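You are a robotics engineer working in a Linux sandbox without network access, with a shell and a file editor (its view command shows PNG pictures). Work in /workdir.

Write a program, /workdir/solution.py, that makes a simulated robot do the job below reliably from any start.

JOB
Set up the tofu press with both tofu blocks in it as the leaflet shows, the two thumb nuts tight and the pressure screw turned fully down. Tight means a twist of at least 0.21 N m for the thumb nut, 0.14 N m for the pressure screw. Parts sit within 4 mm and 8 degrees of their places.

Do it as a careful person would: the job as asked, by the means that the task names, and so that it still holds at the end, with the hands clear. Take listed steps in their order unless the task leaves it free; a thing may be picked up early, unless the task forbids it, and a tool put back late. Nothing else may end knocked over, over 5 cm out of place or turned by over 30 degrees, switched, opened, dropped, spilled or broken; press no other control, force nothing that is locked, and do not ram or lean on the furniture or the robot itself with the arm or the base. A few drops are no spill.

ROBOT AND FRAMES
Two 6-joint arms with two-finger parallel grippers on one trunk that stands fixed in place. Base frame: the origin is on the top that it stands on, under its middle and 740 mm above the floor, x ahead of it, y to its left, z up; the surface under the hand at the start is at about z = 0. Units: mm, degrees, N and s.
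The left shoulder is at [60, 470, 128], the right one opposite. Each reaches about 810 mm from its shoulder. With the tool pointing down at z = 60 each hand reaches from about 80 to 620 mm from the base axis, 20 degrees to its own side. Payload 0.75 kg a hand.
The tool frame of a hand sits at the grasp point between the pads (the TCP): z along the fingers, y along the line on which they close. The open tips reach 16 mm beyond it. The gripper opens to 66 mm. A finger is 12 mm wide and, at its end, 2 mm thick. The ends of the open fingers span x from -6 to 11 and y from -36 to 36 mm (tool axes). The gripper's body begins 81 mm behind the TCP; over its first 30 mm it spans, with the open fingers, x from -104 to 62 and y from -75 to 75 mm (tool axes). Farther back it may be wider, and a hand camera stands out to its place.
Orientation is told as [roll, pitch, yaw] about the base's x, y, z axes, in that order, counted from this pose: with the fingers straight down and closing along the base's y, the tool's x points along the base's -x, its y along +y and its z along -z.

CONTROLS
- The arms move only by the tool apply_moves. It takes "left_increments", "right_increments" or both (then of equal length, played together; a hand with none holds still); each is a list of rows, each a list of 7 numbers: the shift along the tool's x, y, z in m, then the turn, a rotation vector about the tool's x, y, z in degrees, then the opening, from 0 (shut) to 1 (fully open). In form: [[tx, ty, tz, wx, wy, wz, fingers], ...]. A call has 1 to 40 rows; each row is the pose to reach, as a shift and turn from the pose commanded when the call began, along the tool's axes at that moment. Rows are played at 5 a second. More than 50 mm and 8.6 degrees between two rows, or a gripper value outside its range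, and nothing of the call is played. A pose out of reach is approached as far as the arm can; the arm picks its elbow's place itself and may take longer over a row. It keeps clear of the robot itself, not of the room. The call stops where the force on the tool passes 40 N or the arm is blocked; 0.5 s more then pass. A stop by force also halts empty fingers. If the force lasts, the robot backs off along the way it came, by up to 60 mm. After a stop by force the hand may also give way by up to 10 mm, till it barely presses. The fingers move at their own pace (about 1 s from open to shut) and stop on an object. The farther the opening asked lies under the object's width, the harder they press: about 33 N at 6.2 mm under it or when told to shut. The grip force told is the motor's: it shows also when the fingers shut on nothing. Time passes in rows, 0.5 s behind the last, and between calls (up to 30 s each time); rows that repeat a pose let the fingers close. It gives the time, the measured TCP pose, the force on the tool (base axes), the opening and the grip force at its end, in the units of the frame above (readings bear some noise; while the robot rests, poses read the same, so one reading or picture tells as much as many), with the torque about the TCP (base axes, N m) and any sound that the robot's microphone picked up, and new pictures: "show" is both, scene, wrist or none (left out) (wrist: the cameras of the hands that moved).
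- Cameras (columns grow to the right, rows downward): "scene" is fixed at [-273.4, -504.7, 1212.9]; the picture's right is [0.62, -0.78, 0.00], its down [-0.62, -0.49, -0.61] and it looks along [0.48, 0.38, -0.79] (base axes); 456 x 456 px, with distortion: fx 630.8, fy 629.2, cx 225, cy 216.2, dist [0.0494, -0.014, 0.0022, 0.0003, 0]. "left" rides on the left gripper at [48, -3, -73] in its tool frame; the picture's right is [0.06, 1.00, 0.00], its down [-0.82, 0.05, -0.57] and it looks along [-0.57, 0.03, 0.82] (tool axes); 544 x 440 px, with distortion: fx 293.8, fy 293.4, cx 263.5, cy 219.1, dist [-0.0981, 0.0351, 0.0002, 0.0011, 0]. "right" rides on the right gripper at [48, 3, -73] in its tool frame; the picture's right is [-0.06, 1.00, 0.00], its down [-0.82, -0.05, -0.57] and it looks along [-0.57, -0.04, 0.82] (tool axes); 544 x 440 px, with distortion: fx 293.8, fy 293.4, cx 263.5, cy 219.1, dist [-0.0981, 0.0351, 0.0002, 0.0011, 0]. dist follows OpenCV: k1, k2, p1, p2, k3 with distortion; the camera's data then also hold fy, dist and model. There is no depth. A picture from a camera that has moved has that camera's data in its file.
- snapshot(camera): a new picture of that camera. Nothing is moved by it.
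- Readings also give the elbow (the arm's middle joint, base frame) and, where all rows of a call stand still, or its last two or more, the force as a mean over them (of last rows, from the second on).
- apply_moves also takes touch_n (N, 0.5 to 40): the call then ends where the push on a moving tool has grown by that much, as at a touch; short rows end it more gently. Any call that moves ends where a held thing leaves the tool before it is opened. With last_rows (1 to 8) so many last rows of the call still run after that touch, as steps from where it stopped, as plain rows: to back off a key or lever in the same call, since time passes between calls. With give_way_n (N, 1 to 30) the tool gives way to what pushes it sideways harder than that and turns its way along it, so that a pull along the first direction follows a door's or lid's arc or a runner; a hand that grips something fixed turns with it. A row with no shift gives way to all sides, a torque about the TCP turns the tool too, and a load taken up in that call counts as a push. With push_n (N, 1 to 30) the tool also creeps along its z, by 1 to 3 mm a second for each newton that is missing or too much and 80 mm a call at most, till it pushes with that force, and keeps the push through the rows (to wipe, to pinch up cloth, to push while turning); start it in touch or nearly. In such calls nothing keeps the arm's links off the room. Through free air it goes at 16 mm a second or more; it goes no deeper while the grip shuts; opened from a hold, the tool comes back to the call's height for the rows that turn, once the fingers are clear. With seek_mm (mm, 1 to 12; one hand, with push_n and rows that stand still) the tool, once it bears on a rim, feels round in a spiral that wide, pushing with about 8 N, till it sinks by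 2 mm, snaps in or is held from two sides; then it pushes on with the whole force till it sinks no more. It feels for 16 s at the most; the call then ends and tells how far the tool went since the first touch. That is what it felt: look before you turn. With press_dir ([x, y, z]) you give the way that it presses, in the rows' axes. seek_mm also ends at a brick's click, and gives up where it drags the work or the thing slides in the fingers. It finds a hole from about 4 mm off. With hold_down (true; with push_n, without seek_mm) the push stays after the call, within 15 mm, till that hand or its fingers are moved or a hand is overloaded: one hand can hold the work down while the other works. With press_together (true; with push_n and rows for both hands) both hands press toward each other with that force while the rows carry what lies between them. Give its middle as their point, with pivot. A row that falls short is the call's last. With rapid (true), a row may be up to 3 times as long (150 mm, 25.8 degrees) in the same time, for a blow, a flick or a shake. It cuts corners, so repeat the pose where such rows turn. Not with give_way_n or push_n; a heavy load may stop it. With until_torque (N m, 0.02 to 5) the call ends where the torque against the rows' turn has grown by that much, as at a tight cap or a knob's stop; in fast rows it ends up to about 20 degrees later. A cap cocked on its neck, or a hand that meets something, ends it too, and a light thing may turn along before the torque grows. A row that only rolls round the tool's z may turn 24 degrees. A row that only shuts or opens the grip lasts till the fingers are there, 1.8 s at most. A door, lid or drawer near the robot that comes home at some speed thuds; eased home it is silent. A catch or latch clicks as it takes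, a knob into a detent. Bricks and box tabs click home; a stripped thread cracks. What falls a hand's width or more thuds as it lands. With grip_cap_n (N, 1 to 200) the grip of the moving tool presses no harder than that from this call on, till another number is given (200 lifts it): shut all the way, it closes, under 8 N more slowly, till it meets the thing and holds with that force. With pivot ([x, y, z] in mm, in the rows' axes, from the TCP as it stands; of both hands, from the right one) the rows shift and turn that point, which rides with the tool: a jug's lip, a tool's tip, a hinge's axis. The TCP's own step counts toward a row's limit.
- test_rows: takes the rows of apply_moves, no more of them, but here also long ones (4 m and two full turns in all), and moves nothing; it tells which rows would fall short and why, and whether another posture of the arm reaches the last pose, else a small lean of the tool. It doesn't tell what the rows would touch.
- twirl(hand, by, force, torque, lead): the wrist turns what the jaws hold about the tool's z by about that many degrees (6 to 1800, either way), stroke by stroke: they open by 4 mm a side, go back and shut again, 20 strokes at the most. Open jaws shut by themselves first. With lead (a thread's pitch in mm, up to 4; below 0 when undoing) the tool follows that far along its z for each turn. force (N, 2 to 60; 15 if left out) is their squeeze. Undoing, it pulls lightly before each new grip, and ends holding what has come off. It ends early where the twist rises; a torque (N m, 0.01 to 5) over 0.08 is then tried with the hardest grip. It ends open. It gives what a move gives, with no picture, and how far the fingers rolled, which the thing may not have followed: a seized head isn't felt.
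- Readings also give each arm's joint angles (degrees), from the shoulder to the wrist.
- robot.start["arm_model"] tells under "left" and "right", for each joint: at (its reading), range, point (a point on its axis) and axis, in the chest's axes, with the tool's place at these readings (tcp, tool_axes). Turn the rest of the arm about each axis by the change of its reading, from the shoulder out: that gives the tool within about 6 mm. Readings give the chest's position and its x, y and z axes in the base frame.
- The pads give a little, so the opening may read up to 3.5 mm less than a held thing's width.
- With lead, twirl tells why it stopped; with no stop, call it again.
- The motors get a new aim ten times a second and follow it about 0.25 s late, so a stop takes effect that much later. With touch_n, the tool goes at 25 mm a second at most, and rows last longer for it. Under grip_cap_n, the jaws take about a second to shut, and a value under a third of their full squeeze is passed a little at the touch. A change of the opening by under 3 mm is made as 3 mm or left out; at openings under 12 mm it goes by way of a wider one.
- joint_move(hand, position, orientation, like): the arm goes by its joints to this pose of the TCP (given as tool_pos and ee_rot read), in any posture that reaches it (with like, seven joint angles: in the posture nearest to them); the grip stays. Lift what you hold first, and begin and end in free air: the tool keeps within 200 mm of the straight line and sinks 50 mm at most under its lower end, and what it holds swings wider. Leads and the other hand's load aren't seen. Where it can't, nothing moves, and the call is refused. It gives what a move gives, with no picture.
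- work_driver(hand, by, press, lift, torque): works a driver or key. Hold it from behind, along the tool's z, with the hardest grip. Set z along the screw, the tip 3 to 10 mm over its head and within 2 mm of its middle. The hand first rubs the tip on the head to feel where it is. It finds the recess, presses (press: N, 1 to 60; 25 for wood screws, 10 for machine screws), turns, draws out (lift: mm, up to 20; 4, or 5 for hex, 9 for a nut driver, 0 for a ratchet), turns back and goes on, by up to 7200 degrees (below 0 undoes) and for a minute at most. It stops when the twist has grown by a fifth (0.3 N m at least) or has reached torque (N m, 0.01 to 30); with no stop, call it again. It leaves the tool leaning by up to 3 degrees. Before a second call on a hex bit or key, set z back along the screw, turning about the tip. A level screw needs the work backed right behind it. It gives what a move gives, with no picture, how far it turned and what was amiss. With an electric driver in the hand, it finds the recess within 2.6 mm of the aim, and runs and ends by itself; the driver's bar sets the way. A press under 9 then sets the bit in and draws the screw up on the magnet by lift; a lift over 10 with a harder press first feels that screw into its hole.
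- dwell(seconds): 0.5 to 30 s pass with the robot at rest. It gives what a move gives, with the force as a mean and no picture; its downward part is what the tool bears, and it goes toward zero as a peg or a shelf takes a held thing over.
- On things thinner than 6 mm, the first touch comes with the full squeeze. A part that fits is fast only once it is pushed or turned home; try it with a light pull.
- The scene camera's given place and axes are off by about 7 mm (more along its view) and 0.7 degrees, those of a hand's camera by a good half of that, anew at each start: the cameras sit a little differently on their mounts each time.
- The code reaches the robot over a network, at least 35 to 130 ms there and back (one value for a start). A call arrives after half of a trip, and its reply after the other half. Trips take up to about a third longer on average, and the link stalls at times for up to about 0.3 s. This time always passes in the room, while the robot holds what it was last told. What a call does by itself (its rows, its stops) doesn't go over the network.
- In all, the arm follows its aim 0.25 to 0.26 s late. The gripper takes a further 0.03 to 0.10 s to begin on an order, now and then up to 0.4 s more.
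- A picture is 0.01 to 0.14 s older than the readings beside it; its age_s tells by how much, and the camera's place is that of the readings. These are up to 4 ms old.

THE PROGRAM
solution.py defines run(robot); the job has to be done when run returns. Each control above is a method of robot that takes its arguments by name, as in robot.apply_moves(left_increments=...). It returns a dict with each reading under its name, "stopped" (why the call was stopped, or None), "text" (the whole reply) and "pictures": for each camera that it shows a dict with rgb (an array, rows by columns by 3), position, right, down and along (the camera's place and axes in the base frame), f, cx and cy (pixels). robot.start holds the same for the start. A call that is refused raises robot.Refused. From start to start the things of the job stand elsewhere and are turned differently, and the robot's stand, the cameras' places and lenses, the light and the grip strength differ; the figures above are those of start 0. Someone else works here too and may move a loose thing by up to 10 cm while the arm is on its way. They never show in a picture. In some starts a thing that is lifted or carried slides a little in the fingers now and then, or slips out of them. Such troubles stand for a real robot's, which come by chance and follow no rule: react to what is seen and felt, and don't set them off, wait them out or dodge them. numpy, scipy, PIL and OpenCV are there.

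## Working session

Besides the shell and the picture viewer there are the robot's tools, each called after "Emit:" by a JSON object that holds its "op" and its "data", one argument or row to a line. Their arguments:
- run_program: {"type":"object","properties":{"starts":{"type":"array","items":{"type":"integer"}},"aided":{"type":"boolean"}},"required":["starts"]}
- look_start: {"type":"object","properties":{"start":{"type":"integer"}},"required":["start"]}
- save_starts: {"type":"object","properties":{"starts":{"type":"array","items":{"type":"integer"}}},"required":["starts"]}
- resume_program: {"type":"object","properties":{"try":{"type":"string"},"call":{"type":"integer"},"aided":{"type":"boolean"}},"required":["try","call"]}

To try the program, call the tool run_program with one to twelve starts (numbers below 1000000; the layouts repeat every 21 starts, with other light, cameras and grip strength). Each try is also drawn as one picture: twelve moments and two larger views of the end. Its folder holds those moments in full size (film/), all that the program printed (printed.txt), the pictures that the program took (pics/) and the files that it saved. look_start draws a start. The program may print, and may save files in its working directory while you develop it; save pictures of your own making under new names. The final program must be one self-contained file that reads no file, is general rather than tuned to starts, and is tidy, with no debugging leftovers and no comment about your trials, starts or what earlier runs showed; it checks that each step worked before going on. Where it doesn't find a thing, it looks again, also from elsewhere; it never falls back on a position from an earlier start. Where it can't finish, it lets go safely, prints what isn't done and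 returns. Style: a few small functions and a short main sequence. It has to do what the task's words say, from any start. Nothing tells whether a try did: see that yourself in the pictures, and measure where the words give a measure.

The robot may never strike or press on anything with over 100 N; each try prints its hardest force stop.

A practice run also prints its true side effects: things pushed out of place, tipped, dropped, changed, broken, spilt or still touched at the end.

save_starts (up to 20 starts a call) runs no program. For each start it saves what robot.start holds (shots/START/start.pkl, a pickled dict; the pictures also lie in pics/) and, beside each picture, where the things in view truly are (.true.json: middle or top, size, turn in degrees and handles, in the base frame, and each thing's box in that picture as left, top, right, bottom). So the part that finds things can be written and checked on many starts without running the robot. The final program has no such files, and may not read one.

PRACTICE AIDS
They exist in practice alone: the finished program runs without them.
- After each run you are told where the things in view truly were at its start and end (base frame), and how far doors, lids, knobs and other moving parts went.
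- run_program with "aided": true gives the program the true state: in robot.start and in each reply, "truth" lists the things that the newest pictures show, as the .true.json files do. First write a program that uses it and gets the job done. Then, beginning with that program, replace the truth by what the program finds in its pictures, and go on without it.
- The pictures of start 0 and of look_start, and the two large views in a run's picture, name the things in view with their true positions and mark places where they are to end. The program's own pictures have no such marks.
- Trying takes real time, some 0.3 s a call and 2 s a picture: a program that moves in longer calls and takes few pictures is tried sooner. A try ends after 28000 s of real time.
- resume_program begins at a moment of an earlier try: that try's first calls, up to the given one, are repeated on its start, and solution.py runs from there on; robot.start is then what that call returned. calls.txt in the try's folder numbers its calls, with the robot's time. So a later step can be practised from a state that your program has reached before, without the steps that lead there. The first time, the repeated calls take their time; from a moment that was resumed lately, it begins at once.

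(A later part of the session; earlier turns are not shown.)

```bash
cd /workdir && wc -l src/*.py && cat src/c_arm.py
```

```text
  217 src/a_geometry.py
  301 src/b_vision.py
  212 src/c_arm.py
  410 src/d_skills.py
  198 src/e_job.py
 1338 total

# ---------------------------------------------------------------- the arms

DOWN = twist(ry=180)
LINKS = np.array([[0, 0, 0], [0, 0, 0], [59.55, 0, 300], [0, 0, 200], [0, 0, 100], [0, 0, 104.7]])
AXES = np.eye(3)[[2, 1, 1, 2, 1, 2]]
WRIST, FULL = 199.75, 66.
MASSES = ((1, [10, 0, 200], .8), (2, [0, 0, 130], .32), (3, [0, 0, 60], .41),
          (4, [0, 0, 40], .12), (5, [-22, 0, 10], .65))
LIMITS = np.array([[-170, -100, 8, -165, 12, -168], [170, 66, 172, 165, 122, 168]])
GIVE = np.array([.49, .16, .25, .5, .3, 1.])
FRICTION = np.array([.22, .58, .34, .06, .06, .27])
STILL = np.array([.015, .02, .025, .05, .04, .08])
STRAY = np.array([.8, .8, 1., .15, .15, .15])


class Failed(Exception):
    """A step didn't work out."""


def pose_of(position, axes):
    pose = np.eye(4)
    pose[:3, :3], pose[:3, 3] = Rotation.from_matrix(axes).as_matrix(), position
    return pose


class Arm:
    """One arm: its kinematics with the errors learnt so far, its motion and its camera."""

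    def __init__(self, robot, side, belief):
        self.robot, self.side, self.belief = robot, side, belief
        self.shoulder = np.array([60., 470. if side == 'left' else -470., 128.])
        self.bias = belief.add([.5, .6, .7, 1.5, 1.5, 3, 1, 1, 2])
        self.stray = belief.add(STRAY)
        self.seat = belief.add([.3, .15, .3, .25, .25, .25])
        self.sag = belief.add([.01, .01, .01, 1., 1., .01])
        self.index = np.r_[self.bias, self.stray, self.seat, self.sag]
        self.read(robot.start)
        picture = robot.start['pictures'][side]
        self.given = inv(self.chain(self.joints)[-1]) @ self.place_of(picture)
        self.mount = View(picture).find_mount(self.given, self.opening)
        self.looked, self.ways, self.held, self.hold = self.pose(), np.zeros(6), None, None
        self.command, self.grip = self.lead(self.joints), FULL

    @staticmethod
    def place_of(picture):
        return pose_of(picture['position'], np.c_[picture['right'], picture['down'], picture['along']])

    def chain(self, joints):
        frames = [twist(*self.shoulder)]
        for link, axis, angle in zip(LINKS, AXES, joints):
            frames.append(frames[-1] @ twist(*link, *axis * angle))
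        return frames[1:] + [frames[-1] @ twist(z=WRIST - LINKS[5, 2])]

    def solve(self, pose):
        """Joint angles of a pose of the tool."""
        wrist = pose[:3, 3] - WRIST * pose[:3, 2] - self.shoulder
        span, upper, lower = norm(wrist), norm(LINKS[2]), 300.
        slope = np.arccos(wrist[2] / span)
        lift, drop = (np.arccos(np.clip((a * a + span * span - b * b) / (2 * a * span), -1, 1))
                      for a, b in ((upper, lower), (lower, upper)))
        waist, shoulder = np.arctan2(wrist[1], wrist[0]), slope - lift - np.arcsin(LINKS[2, 0] / upper)
        forearm = Rotation.from_euler('ZY', [waist, slope + drop])
        rolls = (forearm.inv() * Rotation.from_matrix(pose[:3, :3])).as_euler('ZYZ')
        return np.degrees([waist, shoulder, slope + drop - shoulder, *rolls])

    def pose(self, mean=None):
        """Where the tool truly is."""
        mean = self.belief.mean if mean is None else mean
        pose = self.chain(self.joints + mean[self.bias[:6]] + mean[self.sag] * self.load)[-1]
        pose[:3, :3] = twist(*mean[self.stray])[:3, :3] @ pose[:3, :3]
        pose[:3, 3] += mean[self.bias[6:]] + mean[self.stray[:3]]
        return pose

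    def camera(self, mean=None):
        mean = self.belief.mean if mean is None else mean
        return self.pose(mean) @ twist(z=TIP) @ twist(*mean[self.seat]) @ twist(z=-TIP) @ self.mount

    def read(self, reply):
        axes = Rotation.from_euler('xyz', reply[self.side + '_ee_rot'], degrees=True).as_matrix()
        self.joints = self.solve(pose_of(reply[self.side + '_tool_pos'], axes @ DOWN[:3, :3]))
        self.opening, self.force = reply[self.side + '_opening'], np.array(reply[self.side + '_ft_force'])
        self.load = self.torques(self.joints)

    def look(self):
        picture = self.robot.snapshot(camera=self.side)['pictures'][self.side]
        self.joints = self.solve(self.place_of(picture) @ inv(self.given))
        way = norm(between(self.looked, self.pose()))
        self.belief.forget(self.stray, STRAY, .98 * np.exp(-way / 500))
        self.looked = self.pose()
        view = View(picture)
        view.mask_fingers(self.mount, self.opening)
        view.balance_colour()
        return view

    def aim(self, goal):
        """The joint readings at which the tool is truly at goal."""
        mean, goal = self.belief.mean, goal.copy()
        goal[:3, 3] -= mean[self.bias[6:]] + mean[self.stray[:3]]
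        goal[:3, :3] = twist(*mean[self.stray])[:3, :3].T @ goal[:3, :3]
        joints = self.solve(goal) - mean[self.bias[:6]]
        return joints - mean[self.sag] * self.torques(joints)

    def reaches(self, goal, span=592):
        joints = self.aim(goal)
        return (norm(goal[:3, 3] - WRIST * goal[:3, 2] - self.shoulder) < span
                and (LIMITS[0] < joints).all() and (joints < LIMITS[1]).all())

    def torques(self, joints):
        """What the joints bear of the arm's own weight, in N m."""
        frames, torque = np.array(self.chain(joints)), np.zeros(6)
        axes = np.einsum('kij,kj->ki', frames[:6, :3, :3], AXES)
        for last, at, mass in MASSES:
            levers = apply(frames[last], np.array(at, float)) - frames[:6, :3, 3]
            torque += (levers[:, 1] * axes[:, 0] - levers[:, 0] * axes[:, 1]) * mass * .00981 * (np.arange(6) <= last)
        return torque

    def lead(self, joints):
        """The command that holds these joint angles against weight and friction."""
        return joints + GIVE * self.torques(joints) + FRICTION * self.ways

    def line(self, start, end, step):
        """Joint angles along a straight line of the tool that starts and ends gently."""
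        a, b = self.chain(start)[-1], self.chain(end)[-1]
        turns = [self.chain(start + (end - start) * s)[-1] for s in np.linspace(0, 1, 7)]
        turn = max(norm(between(one, two)[3:]) for one, two in zip(turns, turns[1:])) * 6
        rows = int(1 + 1.5 * max(norm(between(a, b)[:3]) / step, turn / 7))
        path = []
        for s in np.linspace(0, 1, rows + 1)[1:]:
            s = s * s * (3 - 2 * s)
            pose = self.chain(start + (end - start) * s)[-1]
            pose[:3, 3] = a[:3, 3] + (b - a)[:3, 3] * s
            path.append(self.solve(pose))
        return path

    def rows(self, commands):
        origin = self.chain(self.command)[-1]
        return [between(origin, self.chain(row)[-1]) for row in commands]

    def ask(self, control, rows, **options):
        rows = [[*map(float, row / np.repeat([1000, 1], 3)), min(self.grip / FULL, 1)] for row in rows]
        try:
            return control(**{self.side + '_increments': rows}, **options)
        except self.robot.Refused as why:
            raise Failed(f'the {self.side} arm refused to move: {why}')

    def allows(self, goal):
        """Asks the robot whether the arm comes down to goal without meeting its own body."""
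        above = self.aim(twist(z=60) @ goal)
        path = [*np.linspace(self.joints, above, 2 + int(abs(above - self.joints).max() / 60))[1:], self.aim(goal)]
        verdict = self.ask(self.robot.test_rows, self.rows(map(self.lead, path)))['text']
        return 'fall short' not in verdict or 'stretched' in verdict

    def play(self, rows, command, harmless='torque', **options):
        reply = self.ask(self.robot.apply_moves, rows, **options)
        self.read(reply)
        self.command = self.joints.copy() if reply['stopped'] else command
        if reply['stopped'] and harmless not in reply['stopped']:
            raise Failed(f'the {self.side} arm was stopped: {reply["stopped"]}')
        return reply

    def move(self, *goals, step=40., free=True, extra=0.):
        """Moves through the goals; free says that the tool touches nothing as it starts."""
        if free:
            self.command, self.ways = self.lead(self.joints), np.zeros(6)
        path, commands = [self.joints], []
        for goal in goals:
            path += self.line(path[-1], self.aim(goal), step)
        last = self.joints
        for joints in path[1:] + path[-1:]:
            moves = abs(joints - last) > STILL
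            self.ways, last = np.where(moves, np.sign(joints - last), self.ways), np.where(moves, joints, last)
            commands.append(self.lead(last) + extra)
        commands[:0] = np.linspace(self.command, commands[0], 2 + int(abs(commands[0] - self.command).max() / 4))[1:-1]
        for first in range(0, len(commands), 40):
            batch = commands[first:first + 40]
            self.play(self.rows(batch), batch[-1])

    def miss(self, goal, point):
        return apply(goal, point) - apply(self.pose(), point)

    def steer(self, goal, point, way, step):
        """Takes a step along way while the wrist, whose joints stick least, keeps the point on course."""
        tool, miss = self.pose(), self.miss(goal, point)
        wrist = apply(tool, -WRIST * UP)
        lever = apply(tool, point) - wrist
        aside = miss - way * (miss @ lever) / (way @ lever)
        turn = np.degrees(np.cross(lever, aside)) / (lever @ lever) + tool[:3, 2] * between(tool, goal)[5]
        swung = twist(*wrist, *turn) @ twist(*-wrist) @ tool
        if norm(between(swung, goal)[3:5]) > 1.2 and miss @ way > 12:
            swung, aside = twist(*-way * (miss @ way)) @ goal, 0 * aside
        self.move(twist(*way * (step - aside @ way)) @ swung if step else swung)

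    def glide(self, goal, point=ORIGIN, way=-UP):
        """Brings a point of the tool along way to its goal in short steps; false if it is held up."""
        lag = push = 0.
        while (left := self.miss(goal, point) @ way) > 1.2 and push < 11 and lag < (4.5 if push > 3.8 else 12):
            step = max(left / np.ceil(left / 5), 2.2) + (push < 3.8) * min(lag, left) / 2
            self.steer(goal, point, way, step)
            lag, push = max(lag + step - left + self.miss(goal, point) @ way - .5, 0), -self.force @ way
        return left < 2

    def roll(self, angle, step=24., **options):
        """Turns the last joint to this reading."""
        by = angle - self.command[5]
        rows = np.linspace(0, by, int(abs(by) / step) + 2)[1:, None] * np.eye(6)[5]
        self.ways[5] = np.sign(by)
        return self.play(rows, self.command + rows[-1], **options)

    def fingers(self, opening, **options):
        self.grip = float(np.clip(opening, 0, FULL))
        self.play(np.zeros((2, 6)), self.command, 'left the tool', **options)
```

```bash
cd /workdir && cat src/d_skills.py
```

```text
# ---------------------------------------------------------------- getting about and looking

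def finger_points(opening):
    sections = np.array([[-2.4, 7.4, 2.5, TIP], [-14, 14, 16, -15], [-22, 18, 28, -50]])
    cuts = np.concatenate([np.linspace(a, b, 7) for a, b in zip(sections, sections[1:])])
    return np.array([[x, side * (opening / 2 + y), z] for *xs, thick, z in cuts
                     for x in np.linspace(*xs, 4) for y in (0, thick) for side in (1, -1)])


def clearance(arm, tool, opening, skip=()):
    """Room between the hand at this pose, with what it holds, and all that is known."""
    fingers, body = apply(tool, finger_points(opening)), apply(tool, HAND.points[::8])
    room = [norm(np.r_[fingers, body][:, :2], axis=1).min() - 20, body[:, 2].min() - 15, fingers[:, 2].min() - 4]
    if arm.held:
        fingers = np.r_[fingers, apply(tool @ arm.held.local(), arm.held.shape.points)]
    for part in arm.belief.parts:
        if part.known and part is not arm.held and part not in skip:
            into = inv(part.pose()) @ tool
            room += [part.shape.distance(apply(inv(part.pose()), fingers)).min(),
                     HAND.distance(apply(inv(into), part.shape.points)).min()]
    return min(room)


def raised(pose, height):
    return twist(z=max(height - pose[2, 3], 0)) @ pose


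def travel(arm, goal, lowest=110.):
    """Goes to goal, passing over whatever stands in between."""
    start, step = arm.pose(), 25. if arm.held else 45.
    if norm((goal - start)[:2, 3]) < 30 and norm(between(start, goal)[3:]) < 20:
        return arm.move(goal, step=step)
    for height in np.arange(lowest, 280, 20):
        up, over = raised(start, height), raised(goal, height)
        path = arm.line(arm.aim(up), arm.aim(over), 45)
        if all(clearance(arm, arm.chain(joints)[-1], arm.opening) > 16 for joints in path[1:-1]):
            break
    arm.move(up, over, goal, step=step)


def viewpoint(arm, spot, height, roll=0.):
    """A pose from which the camera sees the spot, leaning no more than the reach demands."""
    way = heading(np.subtract(spot, arm.shoulder[:2]))
    for lean in range(0, 61, 6):
        pose = (twist(*spot, rz=way) @ twist(ry=-lean) @ twist(z=height, rz=roll)
                @ DOWN @ twist(x=.17 * height))
        if arm.reaches(pose, 560):
            break
    return pose


def see(arm, *parts):
    """Takes a picture; tells for each part if it is about where it was thought to be."""
    view = arm.look()
    return [part.known and observe(arm, view, part) for part in parts]


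def spot(arm, view, part, middle, least, close=False):
    """Searches a picture for a part; gives a place that is worth a closer look if it can't be sure."""
    def allowed(grid):
        free = (norm(grid, axis=1) > 70) & (norm(grid - middle, axis=1) < (70 if close else 330))
        for other in arm.belief.parts:
            if other.known and other is not arm.held and {part.shape, other.shape} != {SCREW, HOLDER}:
                level = np.full(len(grid), apply(other.pose(), other.shape.spots)[:, 2].mean())
                free &= (other.shape.distance(apply(inv(other.pose()), np.c_[grid, level])) > 7) | (part.shape is BASE)
        return free

    rating, pose, slack = max((search(arm, view, part.shape, rest, middle, allowed)
                               for rest in RESTS.get(part.shape, [Rest(twist(z=4))])), key=lambda found: found[0])
    if part.shape is BASE:  # Nothing else looks like it, and it is first seen with the arm's errors unknown.
        rating += .14
        if part.lost_at is not None and (inv(part.lost_at) @ pose)[0, 0] < 0:
            pose = pose @ twist(rz=180)
    whole = view.free[view.cells(apply(inv(arm.camera()) @ pose, part.shape.points))].mean() > .8
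    if rating > least and (whole or close):
        part.put(pose, slack=slack)
        if not observe(arm, view, part):
            part.anchor = None
    return pose[:2, 3] if rating > .6 and not part.known else None


def locate(arm, wanted, places, others=()):
    """Looks from one place after another until the wanted part is found, noting others on the way."""
    places = places if wanted.lost_at is None else [wanted.lost_at[:2, 3], *places]
    for least, roll, height in ((.72, 0, 260), (.69, 60, 200), (.66, -60, 230)):
        for middle in places:
            travel(arm, viewpoint(arm, middle, height, roll), 200)
            view, hints = arm.look(), {}
            for part in sorted(dict.fromkeys([wanted, *others]), key=lambda part: not part.known):
                if part.anchor is None:
                    hints[part] = spot(arm, view, part, middle, .73)
                elif not part.carrier:
                    observe(arm, view, part)
            if hints.get(wanted) is not None:
                poses = [viewpoint(arm, hints[wanted], near, roll) for near in (230, 190, 150, 120)]
                roomy = [pose for pose in poses if clearance(arm, pose, FULL) > 25 and wanted.shape is not BASE]
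                travel(arm, (poses[:1] + roomy)[-1], 200)
                spot(arm, arm.look(), wanted, hints[wanted], least, close=True)
            if wanted.known:
                return
    raise Failed(f'the {wanted.name} is nowhere to be seen')


def park(arm):
    travel(arm, twist(260, .9 * arm.shoulder[1], 260) @ DOWN, 200)


# ---------------------------------------------------------------- taking and placing

def from_above(depth, x=0., sides=(0,), turns=(0, 180)):
    """Grasps with the fingertips at this height of the part."""
    return [twist(rz=turn) @ twist(x, side, depth + TIP) @ DOWN for turn in turns for side in sides]


ROUND = range(0, 360, 15)
Grip = namedtuple('Grip', 'grasps width opening play force', defaults=[3, 200])
GRIPS = {
    PAN: Grip(from_above(10.5, -25, (40.5, -40.5)), 2, 18, 1.2),
    MOLD: Grip(from_above(48, 0, (32.75, -32.75)), 4.5, 20),
    TOFU: Grip(from_above(29, 1), 49, 66, 5, 3.3),
    PLATE: Grip(from_above(16, 2, turns=(90, 270)), 25.5, 40),
    BAR: Grip(from_above(8.5), 32, 45),
    WASHER: Grip(from_above(-1.5, 2, turns=(-12, 0, 12, 168, 180, 192)), 24, 36),
    NUT: Grip(from_above(8.7, 2, turns=range(15, 360, 30)), 28, 44),
    SCREW: Grip([twist(rz=turn) @ twist(ry=-slant) @ DOWN @ twist(-2, 0, 7.5 - TIP)
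                 for slant in (35, 55, 65, 75) for turn in range(0, 360, 9)], 38, 52)}
BY_SHAFT = Grip([twist(z=-32, rz=turn) @ twist(ry=-slant) @ DOWN @ twist(0, 0, 6 - TIP, rz=roll)
                 for slant in (75, 90, 105) for turn in ROUND for roll in (0, 180)], 9.5, 24)


class Cramped(Failed):
    """There is no room for the hand."""


def best_of(arm, options, tool_of, opening, skip=(), penalty=lambda tool: 0, least=-20):
    """The option whose tool pose has room around it and needs little rolling of the wrist."""
    rated = []
    for option in options:
        tool = tool_of(option)
        if arm.reaches(tool, 603):
            room = min(clearance(arm, tool @ twist(z=-back), opening, skip) for back in (0, 50))
            joints, outreach = arm.aim(tool), apply(tool, HAND.points)[:, 0].max()
            if room > least:
                rated.append((min(room, 8) - abs(joints[5]) / 90 - abs(joints[3]) / 90 - max(35 - joints[4], 0) / 8
                              - max(outreach - 530, 0) / 30 - penalty(tool), option))
    for _, option in sorted(rated, key=lambda pair: -pair[0]):
        if arm.allows(tool_of(option) @ twist(z=4)):
            return option
    raise Cramped(f'the {arm.side} arm has no way to reach there')


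def grips(arm):
    return abs(arm.opening - arm.hold.width + .5) < arm.hold.play


def pinch(arm, part, hold):
    arm.hold = hold
    arm.fingers(0, grip_cap_n=hold.force)
    arm.fingers(0)
    if not grips(arm):
        raise Failed(f'the fingers shut to {arm.opening:.0f} mm on the {part.name}')


def reach_for(arm, part, grasp, hold):
    """Comes up to the part, looking twice on the way, and shuts the fingers on it."""
    others = [other for other in arm.belief.parts if other is not part and other.known
              and norm((other.pose() - part.pose())[:2, 3]) < 110]
    for back, arm.grip in ((62, FULL), (26, hold.opening + 6)):
        travel(arm, part.pose() @ grasp @ twist(z=-back))
        if not see(arm, part, *others)[0]:
            part.lose()
            raise Failed(f'the {part.name} is no longer there')
    goal, arm.grip = part.pose() @ grasp, hold.opening
    part.missed_with.append(goal[:3, 1])
    if not arm.glide(goal, way=goal[:3, 2]) and norm(between(arm.pose(), goal)[:3]) > 5:
        raise Failed(f'the fingers could not get round the {part.name}')
    pinch(arm, part, hold)
    part.missed_with.pop()


def take(arm, part, hold=None):
    def penalty(tool):
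        return 8 * abs(tool[2, 1]) - 8 * tool[2, 2] + sum(4 * (tool[:3, 1] @ way) ** 4 for way in part.missed_with)

    hold = hold or GRIPS[part.shape]
    grasp = best_of(arm, hold.grasps, lambda grasp: part.pose() @ grasp, hold.opening, [part], penalty,
                    1 if hold is GRIPS[SCREW] else -20)
    try:
        reach_for(arm, part, grasp, hold)
    except Failed:
        if part.known and not part.carrier:
            part.lose()
        raise
    x, _, z, _, pitch, _ = between(arm.pose(), part.pose() @ grasp)
    wobble = 1.8 if part.shape in (PAN, MOLD, TOFU) else .6
    part.put(twist(x, 0, z, ry=pitch) @ inv(grasp), (.4, .2, .3, wobble, wobble, wobble), arm)
    arm.held, part.taken_with = part, arm.pose()
    arm.move(twist(z=40) @ arm.pose(), step=15)
    check_held(arm)


def check_held(arm, *marks):
    """Looks at the held part; tells if any of these other parts is seen too."""
    *shown, held = see(arm, *marks, arm.held)
    if not (held and grips(arm)):
        raise Failed(f'the {arm.held.name} is not seen in the fingers')
    return any(shown)


def release(arm):
    part, arm.held = arm.held, None
    part.put(part.pose())
    arm.fingers(max(arm.hold.width + 10, 16))
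    arm.fingers(arm.grip)


def put_back(arm):
    """Sets a held part down where it was taken, to be looked for anew."""
    part = arm.held
    if part is None:
        return
    if grips(arm):
        travel(arm, twist(z=30) @ part.taken_with)
        arm.glide(part.taken_with)
    release(arm)
    part.lose()
    arm.move(twist(z=50) @ arm.pose(), step=15, free=False)


def lay_handily(arm, screw, spots):
    """Moves a screw that lies awkwardly to one of these free spots, its head toward the arm."""
    def penalty(tool):
        return -4 * (tool @ screw.local())[:3, 2] @ unit(arm.shoulder - tool[:3, 3])

    take(arm, screw, BY_SHAFT)
    height = 5 - apply(DOWN @ screw.local(), SCREW.points)[:, 2].min()
    tools = [twist(*spot, height, rz=turn) @ DOWN for spot in spots for turn in ROUND]
    screw.taken_with = best_of(arm, tools, lambda tool: tool, 60, penalty=penalty)
    put_back(arm)


# The seat is a pose on the last of the marks; entry is the height over it at which the rim is met.
Place = namedtuple('Place', 'marks seat entry')


def seated(place):
    return place.marks[-1].pose() @ place.seat


def height_of(part, place):
    return (part.pose() - seated(place))[2, 3]


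def over(arm, place, height):
    """The tool pose that holds the part at this height over its seat."""
    return twist(z=height) @ seated(place) @ inv(arm.held.local())


def best_way_round(arm, place):
    """Turns the seat so that the hand has room and its camera faces the marks."""
    def penalty(tool):
        blind = max(apply(inv(tool), place.marks[0].pose()[:3, 3])[0], 0) / 15
        wound = max(arm.aim(tool)[5] + 20, 0) / 10 * (arm.held.shape in (NUT, SCREW))
        return blind + wound if tool[2, 2] < -.9 else 0

    turns = ROUND if arm.held.shape in (WASHER, NUT, SCREW) else (0, 180)
    places = [place._replace(seat=place.seat @ twist(rz=turn)) for turn in turns]
    return best_of(arm, places, lambda one: over(arm, one, one.entry + 10), arm.opening, penalty=penalty)


def lower(arm, place, height, trims=0):
    """Lowers the held part toward this height over its seat and tells how high it then is."""
    goal, foot = over(arm, place, height), apply(arm.held.local(), UP * arm.held.shape.points[:, 2].min())
    arm.glide(goal, foot)
    for _ in range(trims):
        if norm(arm.miss(goal, foot)[:2]) > .8:
            arm.steer(goal, foot, -UP, 0)
    return height_of(arm.held, place)


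def line_up(arm, place):
    """Brings the held part just over the rim, looking twice on the way."""
    place.marks[0].loosen(.2)
    aslant = over(arm, place, 0)[2, 2] > -.9
    travel(arm, over(arm, place, place.entry + 38) @ twist(z=-15 * aslant, ry=28 * aslant))
    if not check_held(arm, *place.marks):
        arm.move(twist(z=70) @ arm.pose())
        arm.move(arm.pose() @ twist(y=np.copysign(60, arm.held.local()[1, 3])))
        if not check_held(arm, *place.marks):
            place.marks[0].lose()
            raise Failed(f'the {place.marks[-1].name} is not where it was')
        travel(arm, over(arm, place, place.entry + 38))
    arm.move(over(arm, place, place.entry + 22))
    lower(arm, place, place.entry + 6)
    check_held(arm, *place.marks)


def attempts(arm, place):
    """Lines the held part up again and again, feeling around its place after the first tries."""
    place = best_way_round(arm, place)
    for aside in ((0, 0), (0, 0), (1.5, 0), (-1.5, 0), (0, 1.5), (0, -1.5)):
        aimed = place._replace(seat=place.seat @ twist(*aside))
        line_up(arm, aimed)
        yield place, aimed
        arm.move(twist(z=20) @ arm.pose(), free=False)
    raise Failed(f'the {arm.held.name} does not go in')


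def insert(arm, place, drop=0.):
    """Lowers the held part past the rim and lets it go at this height over its seat."""
    for place, aimed in attempts(arm, place):
        if lower(arm, aimed, place.entry - 6) < place.entry - 2.5:
            lower(arm, place, drop, 2)
            release(arm)
            arm.move(arm.pose() @ twist(z=-45), step=20, free=False)
            return place


def offset(arm, part, place):
    """Looks how far the part is off its seat."""
    place.marks[0].loosen(.2)
    part.put(place.seat, (1.5, 1.5, .7, .3, .3, 1.5), place.marks[-1], (3, 3, 3, 3, 3, 3))
    arm.fingers(FULL)
    for back in (0, 50):
        if back:
            arm.move(arm.pose() @ twist(z=-back))
        if see(arm, *place.marks, part)[-1]:
            return between(seated(place), part.pose())
    part.lose()
    raise Failed(f'the {part.name} is not in its place')


def confirm(arm, part, place):
    aside, above, askew = {TOFU: (6, 8, 10), MOLD: (2.2, 3.5, 3), NUT: (3, 1.5, 3), SCREW: (3, 1.5, 3)}.get(part.shape, (3, 3.5, 3))
    off = offset(arm, part, place)
    if norm(off[:2]) > aside or off[2] > above or norm(off[3:5]) > askew:
        raise Failed(f'the {part.name} does not sit right')
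    if part.shape is TOFU:
        part.put(place.seat, np.ones(6), place.marks[-1])
    part.slack = np.array([1, 1, .1, .1, .1, 1]) * (1.5 if part.shape in (MOLD, TOFU, PLATE) else .3)


# ---------------------------------------------------------------- threads

STROKE, FIRM, RUBBING = 160, .33, .09
TURNING = {NUT: Grip(from_above(1, turns=ROUND), 28, 48, force=16),
           SCREW: Grip(from_above(-6, turns=ROUND), 38, 58, force=16)}


def start_nut(arm, place):
    """Sets the held nut on its stud, turns it, and lets go once it withstands a light pull."""
    for place, aimed in attempts(arm, place):
        lower(arm, aimed, place.entry - 7)
        arm.roll(STROKE, until_torque=.15)
        before = arm.pose()
        arm.move(twist(z=7) @ before, free=False)
        if (arm.pose() - before)[2, 3] < 3:
            arm.move(before, free=False)
            release(arm)
            arm.move(twist(z=25) @ arm.pose(), free=False)
            return


def regrip(arm, part, place, hard):
    """Takes the nut or screw anew with the wrist wound back: lightly on the wrist's axis, or hard with mid pad."""
    hold, height = TURNING[part.shape], height_of(part, place)
    arm.grip, grasp = hold.opening, hold.grasps[0]
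    upright = seated(place) @ twist(z=height + 22) @ grasp
    arm.move(upright @ twist(rz=heading((inv(upright) @ arm.pose())[:, 0])), free=False)
    arm.roll(-STROKE / 2 if hard else -STROKE)
    place.marks[0].loosen(.3)
    part.put(twist(z=height) @ place.seat, (.4, .4, 2, .3, .3, 15), place.marks[-1], (1, 1, 4, 1, 1, 1))
    if not see(arm, *place.marks, part)[-1]:
        raise Failed(f'the {part.name} is not seen on its thread')
    axis = twist(*part.pose()[:3, 3] + UP * grasp[2, 3]) @ DOWN
    goal = axis @ twist(rz=heading((inv(axis) @ arm.pose())[:, 0])) @ twist(x=-1.7 * hard)
    if not arm.glide(goal) and arm.miss(goal, ORIGIN)[2] < -5:
        raise Failed(f'the fingers could not get round the {part.name}')
    pinch(arm, part, hold._replace(force=200) if hard else hold)


def strain(arm):
    """Turns on in small steps till the twist is firm or the pads begin to slip; gives the most that was borne."""
    opening, most = arm.opening, 0.
    for _ in range(40):
        borne = arm.roll(arm.command[5] + 2)[arm.side + '_moment'][2] - RUBBING
        most = max(most, borne)
        if most > FIRM or arm.opening < opening - 2 or borne < most - .2:
            break
    return most


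def tighten(arm, part, place, torque):
    """Turns a nut or screw down, stroke by stroke, until it is on its seat and has borne this torque."""
    hold, snug, borne = TURNING[part.shape], False, [0, 0]
    above = seated(place) @ twist(z=height_of(part, place) + 22)
    travel(arm, above @ best_of(arm, hold.grasps, lambda grasp: above @ grasp, hold.opening, [part]))
    for _ in range(20):
        regrip(arm, part, place, snug)
        if snug:
            borne.append(strain(arm))
            snug = borne[-1] > .12
        else:
            snug = bool(arm.roll(STROKE - 10, 24 if height_of(part, place) > 2.5 else 10, until_torque=.12)['stopped'])
        arm.fingers(hold.opening)
        if borne[-1] > FIRM or min(borne[-2:]) > torque + .04:
            arm.move(twist(z=40) @ arm.pose(), step=20, free=False)
            return confirm(arm, part, place)
    raise Failed(f'the {part.name} does not get tight')
```

```bash
cd /workdir && cat src/e_job.py
```

```text
# ---------------------------------------------------------------- the job

MIDDLE = ((300, 30), (230, -20), (380, 60))
TRAYS = {'left': ((350, 320), (430, 300), (260, 320), (350, 200), (350, 430)),
         'right': ((350, -270), (450, -250), (230, -230), (400, -370), (420, -140), (150, -200))}
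POST_GOALS = np.array([[147., -10], [330.7, -20]])


class Bench:
    def __init__(self, robot):
        belief = Belief()
        self.left, self.right = Arm(robot, 'left', belief), Arm(robot, 'right', belief)
        self.base, self.pan, self.mold, self.plate, self.bar, self.screw, self.holder = (
            Part(belief, *kind) for kind in (
                ('base', BASE), ('drip pan', PAN), ('mold', MOLD), ('pressing plate', PLATE),
                ('cross bar', BAR), ('pressure screw', SCREW), ('screw holder', HOLDER)))
        self.tofus, self.washers, self.nuts = (
            [Part(belief, *kind), Part(belief, *kind)] for kind in (
                ('tofu block', TOFU), ('washer', WASHER), ('thumb nut', NUT)))
        self.working = None
        self.stock = {self.left: [self.pan, self.mold, *self.tofus],
                      self.right: [self.plate, self.bar, *self.washers, *self.nuts, self.screw, self.holder]}


def study_base(arm, base, rolls):
    """Looks at the base from several sides, which also teaches the arm's errors."""
    arm.grip = FULL
    locate(arm, base, MIDDLE)
    for roll in rolls:
        travel(arm, viewpoint(arm, base.pose()[:2, 3], 215, roll), 200)
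        check_base(arm, base)


def check_base(arm, base):
    if not see(arm, base)[0]:
        base.lose()
        raise Failed('the base is not where it was')


def posts_of(base):
    posts = apply(base.pose(), np.array([[-POST, 0, 0], [POST, 0, 0]]))[:, :2]
    return min(posts, posts[::-1], key=lambda pair: norm(pair - POST_GOALS, axis=1).sum())


def drag_post(arm, base, which):
    post = posts_of(base)[which]
    way = heading((post + POST_GOALS[which]) / 2 - arm.shoulder[:2])
    lean = twist(z=84, rz=way) @ twist(ry=-22) @ DOWN @ twist(-2, 0, -8)
    travel(arm, twist(*post, 95) @ lean, 200)
    check_base(arm, base)
    post = posts_of(base)[which]
    arm.grip = 40
    arm.move(twist(*post, 75) @ lean)
    arm.move(twist(*post, 14) @ lean, step=20)
    arm.glide(twist(*post) @ lean)
    arm.fingers(0, grip_cap_n=200)
    arm.fingers(0)
    if arm.opening > 9:
        goal, extra = twist(*POST_GOALS[which]) @ lean, np.zeros(6)
        for _ in range(6):
            arm.move(goal, step=12, free=False, extra=extra)
            if norm((arm.pose() - goal)[:2, 3]) < 3:
                break
            extra += .75 * (arm.aim(goal) - arm.joints)
        arm.move(arm.pose(), free=False)
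    arm.fingers(40)
    arm.fingers(FULL)
    base.put(twist(*((arm.pose() @ inv(lean))[:2, 3] - post) / 2) @ base.pose())
    base.lose()
    arm.move(twist(z=100) @ arm.pose())
    locate(arm, base, MIDDLE)


def draw_base_near(arm, base):
    """Drags the base by its posts to where both arms reach it from above."""
    study_base(arm, base, (70, -50))
    which = 0
    for _ in range(10):
        misses = norm(posts_of(base) - POST_GOALS, axis=1)
        if misses.max() < 9:
            return
        which = which if misses[which] > 6 else 1 - which
        drag_post(arm, base, which)
        which = 1 - which
    raise Failed('the base could not be drawn within reach')


def turn_to(bench, arm):
    """Makes this arm the one that works at the base, with the other one out of its way."""
    if not (bench.base.known and bench.working):
        bench.working = None
        for one in (bench.right, bench.left):
            put_back(one)
        park(bench.right)
        draw_base_near(bench.left, bench.base)
        bench.working = bench.left
    if bench.working is not arm:
        park(bench.working)
        study_base(arm, bench.base, (0, 80, -60))
        bench.working = arm


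def fetch(bench, arm, part):
    if not part.known:
        locate(arm, part, TRAYS[arm.side] + MIDDLE, bench.stock[arm])
    if arm.held is not part:
        take(arm, part)


def fetch_screw(bench, arm):
    """Takes the screw by its head, laying it somewhere else first if the hand has no room for that."""
    try:
        fetch(bench, arm, bench.screw)
    except Cramped:
        lay_handily(arm, bench.screw, [part.taken_with[:2, 3] for part in (bench.plate, bench.bar)])
        fetch(bench, arm, bench.screw)


def stack(bench, arm, part, place, drop=0.):
    turn_to(bench, arm)
    fetch(bench, arm, part)
    confirm(arm, part, insert(arm, place, drop))


def fasten(bench, part, place, torque):
    arm = bench.right
    turn_to(bench, arm)
    if not part.known or part is arm.held or norm((part.pose() - seated(place))[:2, 3]) > 5:
        if part.shape is NUT:
            fetch(bench, arm, part)
            start_nut(arm, place)
        else:
            fetch_screw(bench, arm)
            insert(arm, place, 8)
    tighten(arm, part, place, torque)


def steps(b):
    left, right, on_base, in_mold, on_bar = b.left, b.right, [b.base], [b.base, b.mold], [b.base, b.bar]
    return [
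        ('base', lambda: turn_to(b, left)),
        ('drip pan', lambda: stack(b, left, b.pan, Place(on_base, twist(z=BED), 9))),
        ('mold', lambda: stack(b, left, b.mold, Place(on_base, twist(z=BED + PAN_FLOOR), 15))),
        ('first tofu block', lambda: stack(b, left, b.tofus[0], Place(in_mold, twist(26, 0, MOLD_FLOOR), 54), 8)),
        ('second tofu block', lambda: stack(b, left, b.tofus[1], Place(in_mold, twist(-26, 0, MOLD_FLOOR), 54), 8)),
        ('pressing plate', lambda: stack(b, right, b.plate, Place(in_mold, twist(z=MOLD_FLOOR + 40), 14))),
        ('cross bar', lambda: stack(b, right, b.bar, Place(on_base, twist(z=SHOULDER), 28.5))),
        ('first washer', lambda: stack(b, right, b.washers[0], Place(on_bar, twist(POST, 0, 16), 12.5), 4)),
        ('second washer', lambda: stack(b, right, b.washers[1], Place(on_bar, twist(-POST, 0, 16), 12.5), 4)),
        ('first nut', lambda: fasten(b, b.nuts[0], Place(on_bar, twist(POST, 0, 20), 8.5), .21)),
        ('second nut', lambda: fasten(b, b.nuts[1], Place(on_bar, twist(-POST, 0, 20), 8.5), .21)),
        ('pressure screw', lambda: fasten(b, b.screw, Place(on_bar, twist(z=41.5), 24), .14)),
    ]


def recover(arm):
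    """Gets the hand clear, keeping a part only if it is still seen in the fingers."""
    if arm.held is None:
        arm.fingers(arm.opening + 12)
    if arm.pose()[2, 3] < 220:
        arm.move(twist(z=50) @ arm.pose(), step=15)
    if arm.held and not (grips(arm) and see(arm, arm.held)[0]):
        put_back(arm)


def succeeds(name, action, *arguments):
    try:
        action(*arguments)
    except Failed as why:
        print(f'{name}: {why}')
        return False
    return True


def manage(bench, name, step):
    for _ in range(5):
        if succeeds(name, step):
            return True
        for arm in (bench.left, bench.right):
            succeeds(name, recover, arm)
    return False


def withdraw(arm):
    put_back(arm)
    arm.fingers(FULL)
    park(arm)


def run(robot):
    bench = Bench(robot)
    to_do = steps(bench)
    while to_do and manage(bench, *to_do[0]):
        del to_do[0]
    for arm in (bench.left, bench.right):
        succeeds('withdrawing', withdraw, arm)
    print('Not done: ' + ', '.join(name for name, _ in to_do) if to_do else 'The tofu press is set up.')
```

```bash
cd /workdir && cat src/a_geometry.py
```

```text
"""Sets up the tofu press: pan, mold, tofu, plate, bar, washers, nuts, screw.

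The wrist cameras match the edges of known shapes; one Kalman filter holds the
poses of the parts together with the errors of the arms. Units: mm, degrees, N.
"""
from collections import namedtuple
from copy import copy
from functools import lru_cache
from itertools import product

import cv2
import numpy as np
from numpy.linalg import inv, norm
from scipy.spatial.transform import Rotation

RANDOM = np.random.default_rng(1)
ORIGIN, UP = np.zeros(3), np.array([0, 0, 1.])


# ---------------------------------------------------------------- geometry

def twist(x=0., y=0., z=0., rx=0., ry=0., rz=0.):
    """The pose with this shift and this rotation vector."""
    pose = np.eye(4)
    pose[:3, :3] = cv2.Rodrigues(np.radians([rx, ry, rz], dtype=float))[0]
    pose[:3, 3] = x, y, z
    return pose


def twists(vectors):
    poses = np.tile(np.eye(4), (len(vectors), 1, 1))
    poses[:, :3, :3] = Rotation.from_rotvec(vectors[:, 3:], degrees=True).as_matrix()
    poses[:, :3, 3] = vectors[:, :3]
    return poses


def between(a, b):
    """Shift and rotation vector that lead from pose a to pose b, in a's axes."""
    step = inv(a) @ b
    return np.r_[step[:3, 3], Rotation.from_matrix(step[:3, :3]).as_rotvec(degrees=True)]


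def apply(pose, points):
    return points @ pose[..., :3, :3].swapaxes(-1, -2) + (
        pose[:3, 3] if pose.ndim == 2 else pose[:, None, :3, 3])


def unit(vectors):
    return vectors / np.maximum(norm(vectors, axis=-1, keepdims=True), 1e-9)


def heading(vector):
    return np.degrees(np.arctan2(vector[1], vector[0]))


def tilt(pose):
    return np.degrees(np.arccos(min(pose[2, 2], 1.)))


def rect(length, width, x=0., y=0.):
    return np.array([[-1, -1], [1, -1], [1, 1], [-1, 1]]) * [length / 2, width / 2] + [x, y]


def ring(diameter, x=0., corners=20):
    angles = np.arange(corners) * 2 * np.pi / corners
    return np.c_[np.cos(angles), np.sin(angles)] * diameter / 2 + [x, 0]


Prism = namedtuple('Prism', 'outline low high shine', defaults=[0])
Rim = namedtuple('Rim', 'outline height shine', defaults=[0])
Sight = namedtuple('Sight', 'points tangents doubts spots colour')


def walls(length, width, thick, low, high):
    ends = [rect(thick, width, x=s * (length - thick) / 2) for s in (1, -1)]
    sides = [rect(length - 2 * thick, thick, y=s * (width - thick) / 2) for s in (1, -1)]
    return [Prism(outline, low, high) for outline in ends + sides]


def sides_of(outline):
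    """Start, end and outward normal of each side of an outline."""
    ahead = np.roll(outline, -1, 0)
    return outline, ahead, unit(np.cross(np.c_[ahead - outline, np.zeros(len(outline))], UP))


class Shape:
    """A body of upright prisms with rims drawn on it.

    Shine is 1 for what looks brighter than its surroundings and -1 for what looks darker.
    Rounding grows the prisms by that radius; blur is how far the seen edges stray.
    """

    def __init__(self, prisms, rims=(), colour=None, rounding=0., blur=.12, outlined=True):
        edges, self.solids = [], []
        for outline, low, high, shine in prisms:
            _, ahead, sides = sides_of(outline)
            self.solids.append(np.r_[np.c_[sides, (sides[:, :2] * outline).sum(1)],
                                     [[0, 0, 1, high], [0, 0, -1, -low]]])
            for a, b, side, last in zip(outline, ahead, sides, np.roll(sides, 1, 0)):
                edges += [([*a, high], [*b, high], side, UP, side, shine),
                          ([*a, low], [*b, low], side, -UP, -UP, min(shine, 0)),
                          ([*a, low], [*a, high], side, last, 0 * UP, min(shine, 0))]
        plain = len(edges)
        edges += [([*a, height], [*b, height], UP, UP, shine * side, 0)
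                  for outline, height, shine in rims for a, b, side in zip(*sides_of(outline))]
        starts, ends, first, second, shades, shines = map(np.array, zip(*edges))
        counts = np.ceil(norm(ends - starts, axis=1) / 4).astype(int)
        edge = np.repeat(np.arange(len(edges)), counts)
        along = np.concatenate([(np.arange(n) + .5) / n for n in counts])
        points = starts[edge] + (ends - starts)[edge] * along[:, None]
        touched = sum((points @ s[:, :3].T - s[:, 3]).max(1) < .05 for s in self.solids)
        keep = (touched < 2) & outlined | (edge >= plain)
        self.points, edge = points[keep], edge[keep]
        self.tangents, self.faces = unit(ends - starts)[edge], (first[edge], second[edge])
        self.shades, self.shines = shades[edge], shines[edge]
        self.creased = ((first * second).sum(1)[edge] < .6) & (not rounding) | (edge >= plain)
        self.radius = norm(self.points[:, :2], axis=1).max()
        outline, _, high, _ = prisms[0]
        spots = np.r_[outline, (outline + np.roll(outline, 1, 0)) / 2][::len(outline) // 4]
        self.spots = np.c_[np.r_[.55 * spots, .8 * spots], np.full(2 * len(spots), high)]
        self.colour, self.rounding, self.blur = colour, rounding, blur

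    def in_shade(self):
        """The same body with nothing assumed about its colour and brightness."""
        twin = copy(self)
        twin.shades, twin.shines, twin.spots = 0 * self.shades, 0 * self.shines, self.spots[:0]
        return twin

    def hides(self, eye, points):
        hidden = np.zeros(len(points), bool)
        for solid in self.solids:
            slope = (points - eye) @ solid[:, :3].T
            cut = solid[:, 3] + .7 * self.rounding - .15 - solid[:, :3] @ eye
            cut = cut / np.where(slope == 0, 1e-9, slope)
            hidden |= (np.where(slope < 0, cut, 0).max(1, initial=0)
                       < np.where(slope >= 0, cut, 1).min(1, initial=1))
        return hidden

    def distance(self, points):
        return np.min([(points @ s[:, :3].T - s[:, 3]).max(1) for s in self.solids], 0) - self.rounding

    def seen_from(self, pose, covers=()):
        """What a camera sees of the body at this pose in it, among other (shape, pose) pairs.

        The tangents run so that the brighter side is the same for all; doubt 1 means either side.
        """
        eye, spots = inv(pose)[:3, 3], self.spots
        a, b = (((eye - self.points) * face).sum(1) > 0 for face in self.faces)
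        across = unit(np.cross(self.points - eye, self.tangents))
        outward = np.sign((across * sum(self.faces)).sum(1))
        darker = np.where(a == b, (across * self.shades).sum(1), outward * self.shines)
        points = self.points + self.rounding * outward[:, None] * across
        index = np.flatnonzero((a != b) | (a & b & self.creased))
        index = index[~self.hides(eye, points[index])]
        for shape, where in covers:
            eye, into = inv(where)[:3, 3], inv(where) @ pose
            index = index[~shape.hides(eye, apply(into, points[index]))]
            spots = spots[~shape.hides(eye, apply(into, spots))]
        tangents = self.tangents * np.where(darker < 0, -1, 1)[:, None]
        return Sight(points[index], tangents[index], np.where(darker, .15, 1)[index], spots, self.colour)


# ---------------------------------------------------------------- the parts

POST, SHOULDER, STUD_TOP, BED = 92., 112.5, 141., 21.6
PAN_FLOOR, MOLD_FLOOR = 4.4, 8.

# A colour is the mean and the spread of log green, log red/green and log blue/green.
BASE = Shape(
    [Prism(rect(230, 130), 3, BED, -1)]
    + [prism for s in (1, -1) for prism in (
        Prism(ring(15, s * POST), BED, SHOULDER), Prism(ring(8, s * POST, 14), SHOULDER, STUD_TOP - 1.3),
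        Prism(rect(69, 4.7, y=s * 45.6), BED, BED + 9, 1),
        Prism(rect(4.7, 43, x=s * 67.6), BED, BED + 9, 1))],
    colour=[[4.84, .01, -.03], [.2, .05, .06]])
PAN = Shape([Prism(rect(123, 79), 0, 2)] + walls(127.5, 83.5, 2, 0, 19.3),
            [Rim(rect(125.7, 81.7), 19.6, 1), Rim(rect(123.2, 79.2), 19.6, -1), Rim(rect(120.5, 76), 3.6, 1)],
            colour=[[5.44, .02, -.04], [.25, .04, .05]], blur=.3, outlined=False)
MOLD = Shape(
    [Prism(rect(105, 61), 0, MOLD_FLOOR)] + walls(114, 70, 4.5, 0, 22) + walls(114, 70, 4.5, 22, 62)[:2]
    + [Prism(rect(length, 4.5, x, s * 32.75), 22, 62)
       for s in (1, -1) for x, length in ((0, 28), (45.25, 14.5), (-45.25, 14.5))],
    [Rim(rect(104.8, 60.8), MOLD_FLOOR, 1)], colour=[[4.94, -.2, -.23], [.3, .07, .1]])
PLATE = Shape([Prism(rect(101, 57.5), .3, 9.6), Prism(ring(25.1), 9.6, 29.6)],
              colour=[[5.22, .17, -.31], [.25, .04, .07]], blur=.25)
BAR = Shape([Prism(rect(216.2, 32), 0, 16.2)],
            [Rim(ring(9.6, POST), 16.2, -1), Rim(ring(9.6, -POST), 16.2, -1), Rim(ring(20.2), 16.4),
             Rim(ring(13.2), 16.4, -1)], colour=[[4.76, .23, -.28], [.25, .08, .13]])
WASHER = Shape([Prism(ring(24), 0, 4, 1)], [Rim(ring(8.8), 4, -1)],
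               colour=[[5.4, .03, -.07], [.25, .04, .06]])
NUT = Shape([Prism(ring(30.3, corners=12), 5, 16), Prism(ring(15), 0, 5)], [Rim(ring(8.8), 16)],
            colour=[[5., .21, -.9], [.35, .11, .35]])
SCREW = Shape([Prism(ring(38.4), -7.5, 7.5, -1), Prism(ring(17.3), -15, -7.5, -1), Prism(ring(10.3), -49.5, -15)],
              colour=[[4.03, .09, -.16], [.35, .09, .11]], blur=.7)
HOLDER = Shape([Prism(rect(44.4, 44.4), 0, 26)], [Rim(ring(14.9), 26, -1)],
               colour=[[4.9, .26, -.58], [.3, .07, .13]], blur=.25)
HAND = Shape([Prism(rect(166, 150, x=-21), -111, -81), Prism(rect(110, 110), -260, -111),
              Prism(rect(40, 44, x=50), -81, -60)])


@lru_cache(None)
def tofu_shape(width):
    return Shape([Prism(rect(43.7, width - 5.3), 2.5, 37.7, 1)],
                 colour=[[5.5, .03, -.1], [.2, .04, .06]], rounding=2.5, blur=.3)


TOFU = tofu_shape(55)

# A way to lie on the bench: the pose, its turns about the vertical, and how uncertain it is.
Rest = namedtuple('Rest', 'pose turns slack', defaults=[range(0, 180, 6), (4, 4, 1.5, .3, .3, 5)])
RESTS = {
    BASE: [Rest(twist(), slack=(4, 4, .2, .1, .1, 4))],
    WASHER: [Rest(twist(z=13), [0]), Rest(twist(z=3), [0])],
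    NUT: [Rest(twist(z=4), range(0, 30, 8))],
    SCREW: [Rest(twist(z=23, ry=82), range(0, 360, 12), (3, 3, 2.5, 7, 7, 7)),
            Rest(twist(z=54), [0], (4, 4, 2.5, 1, 1, 1))]}
```

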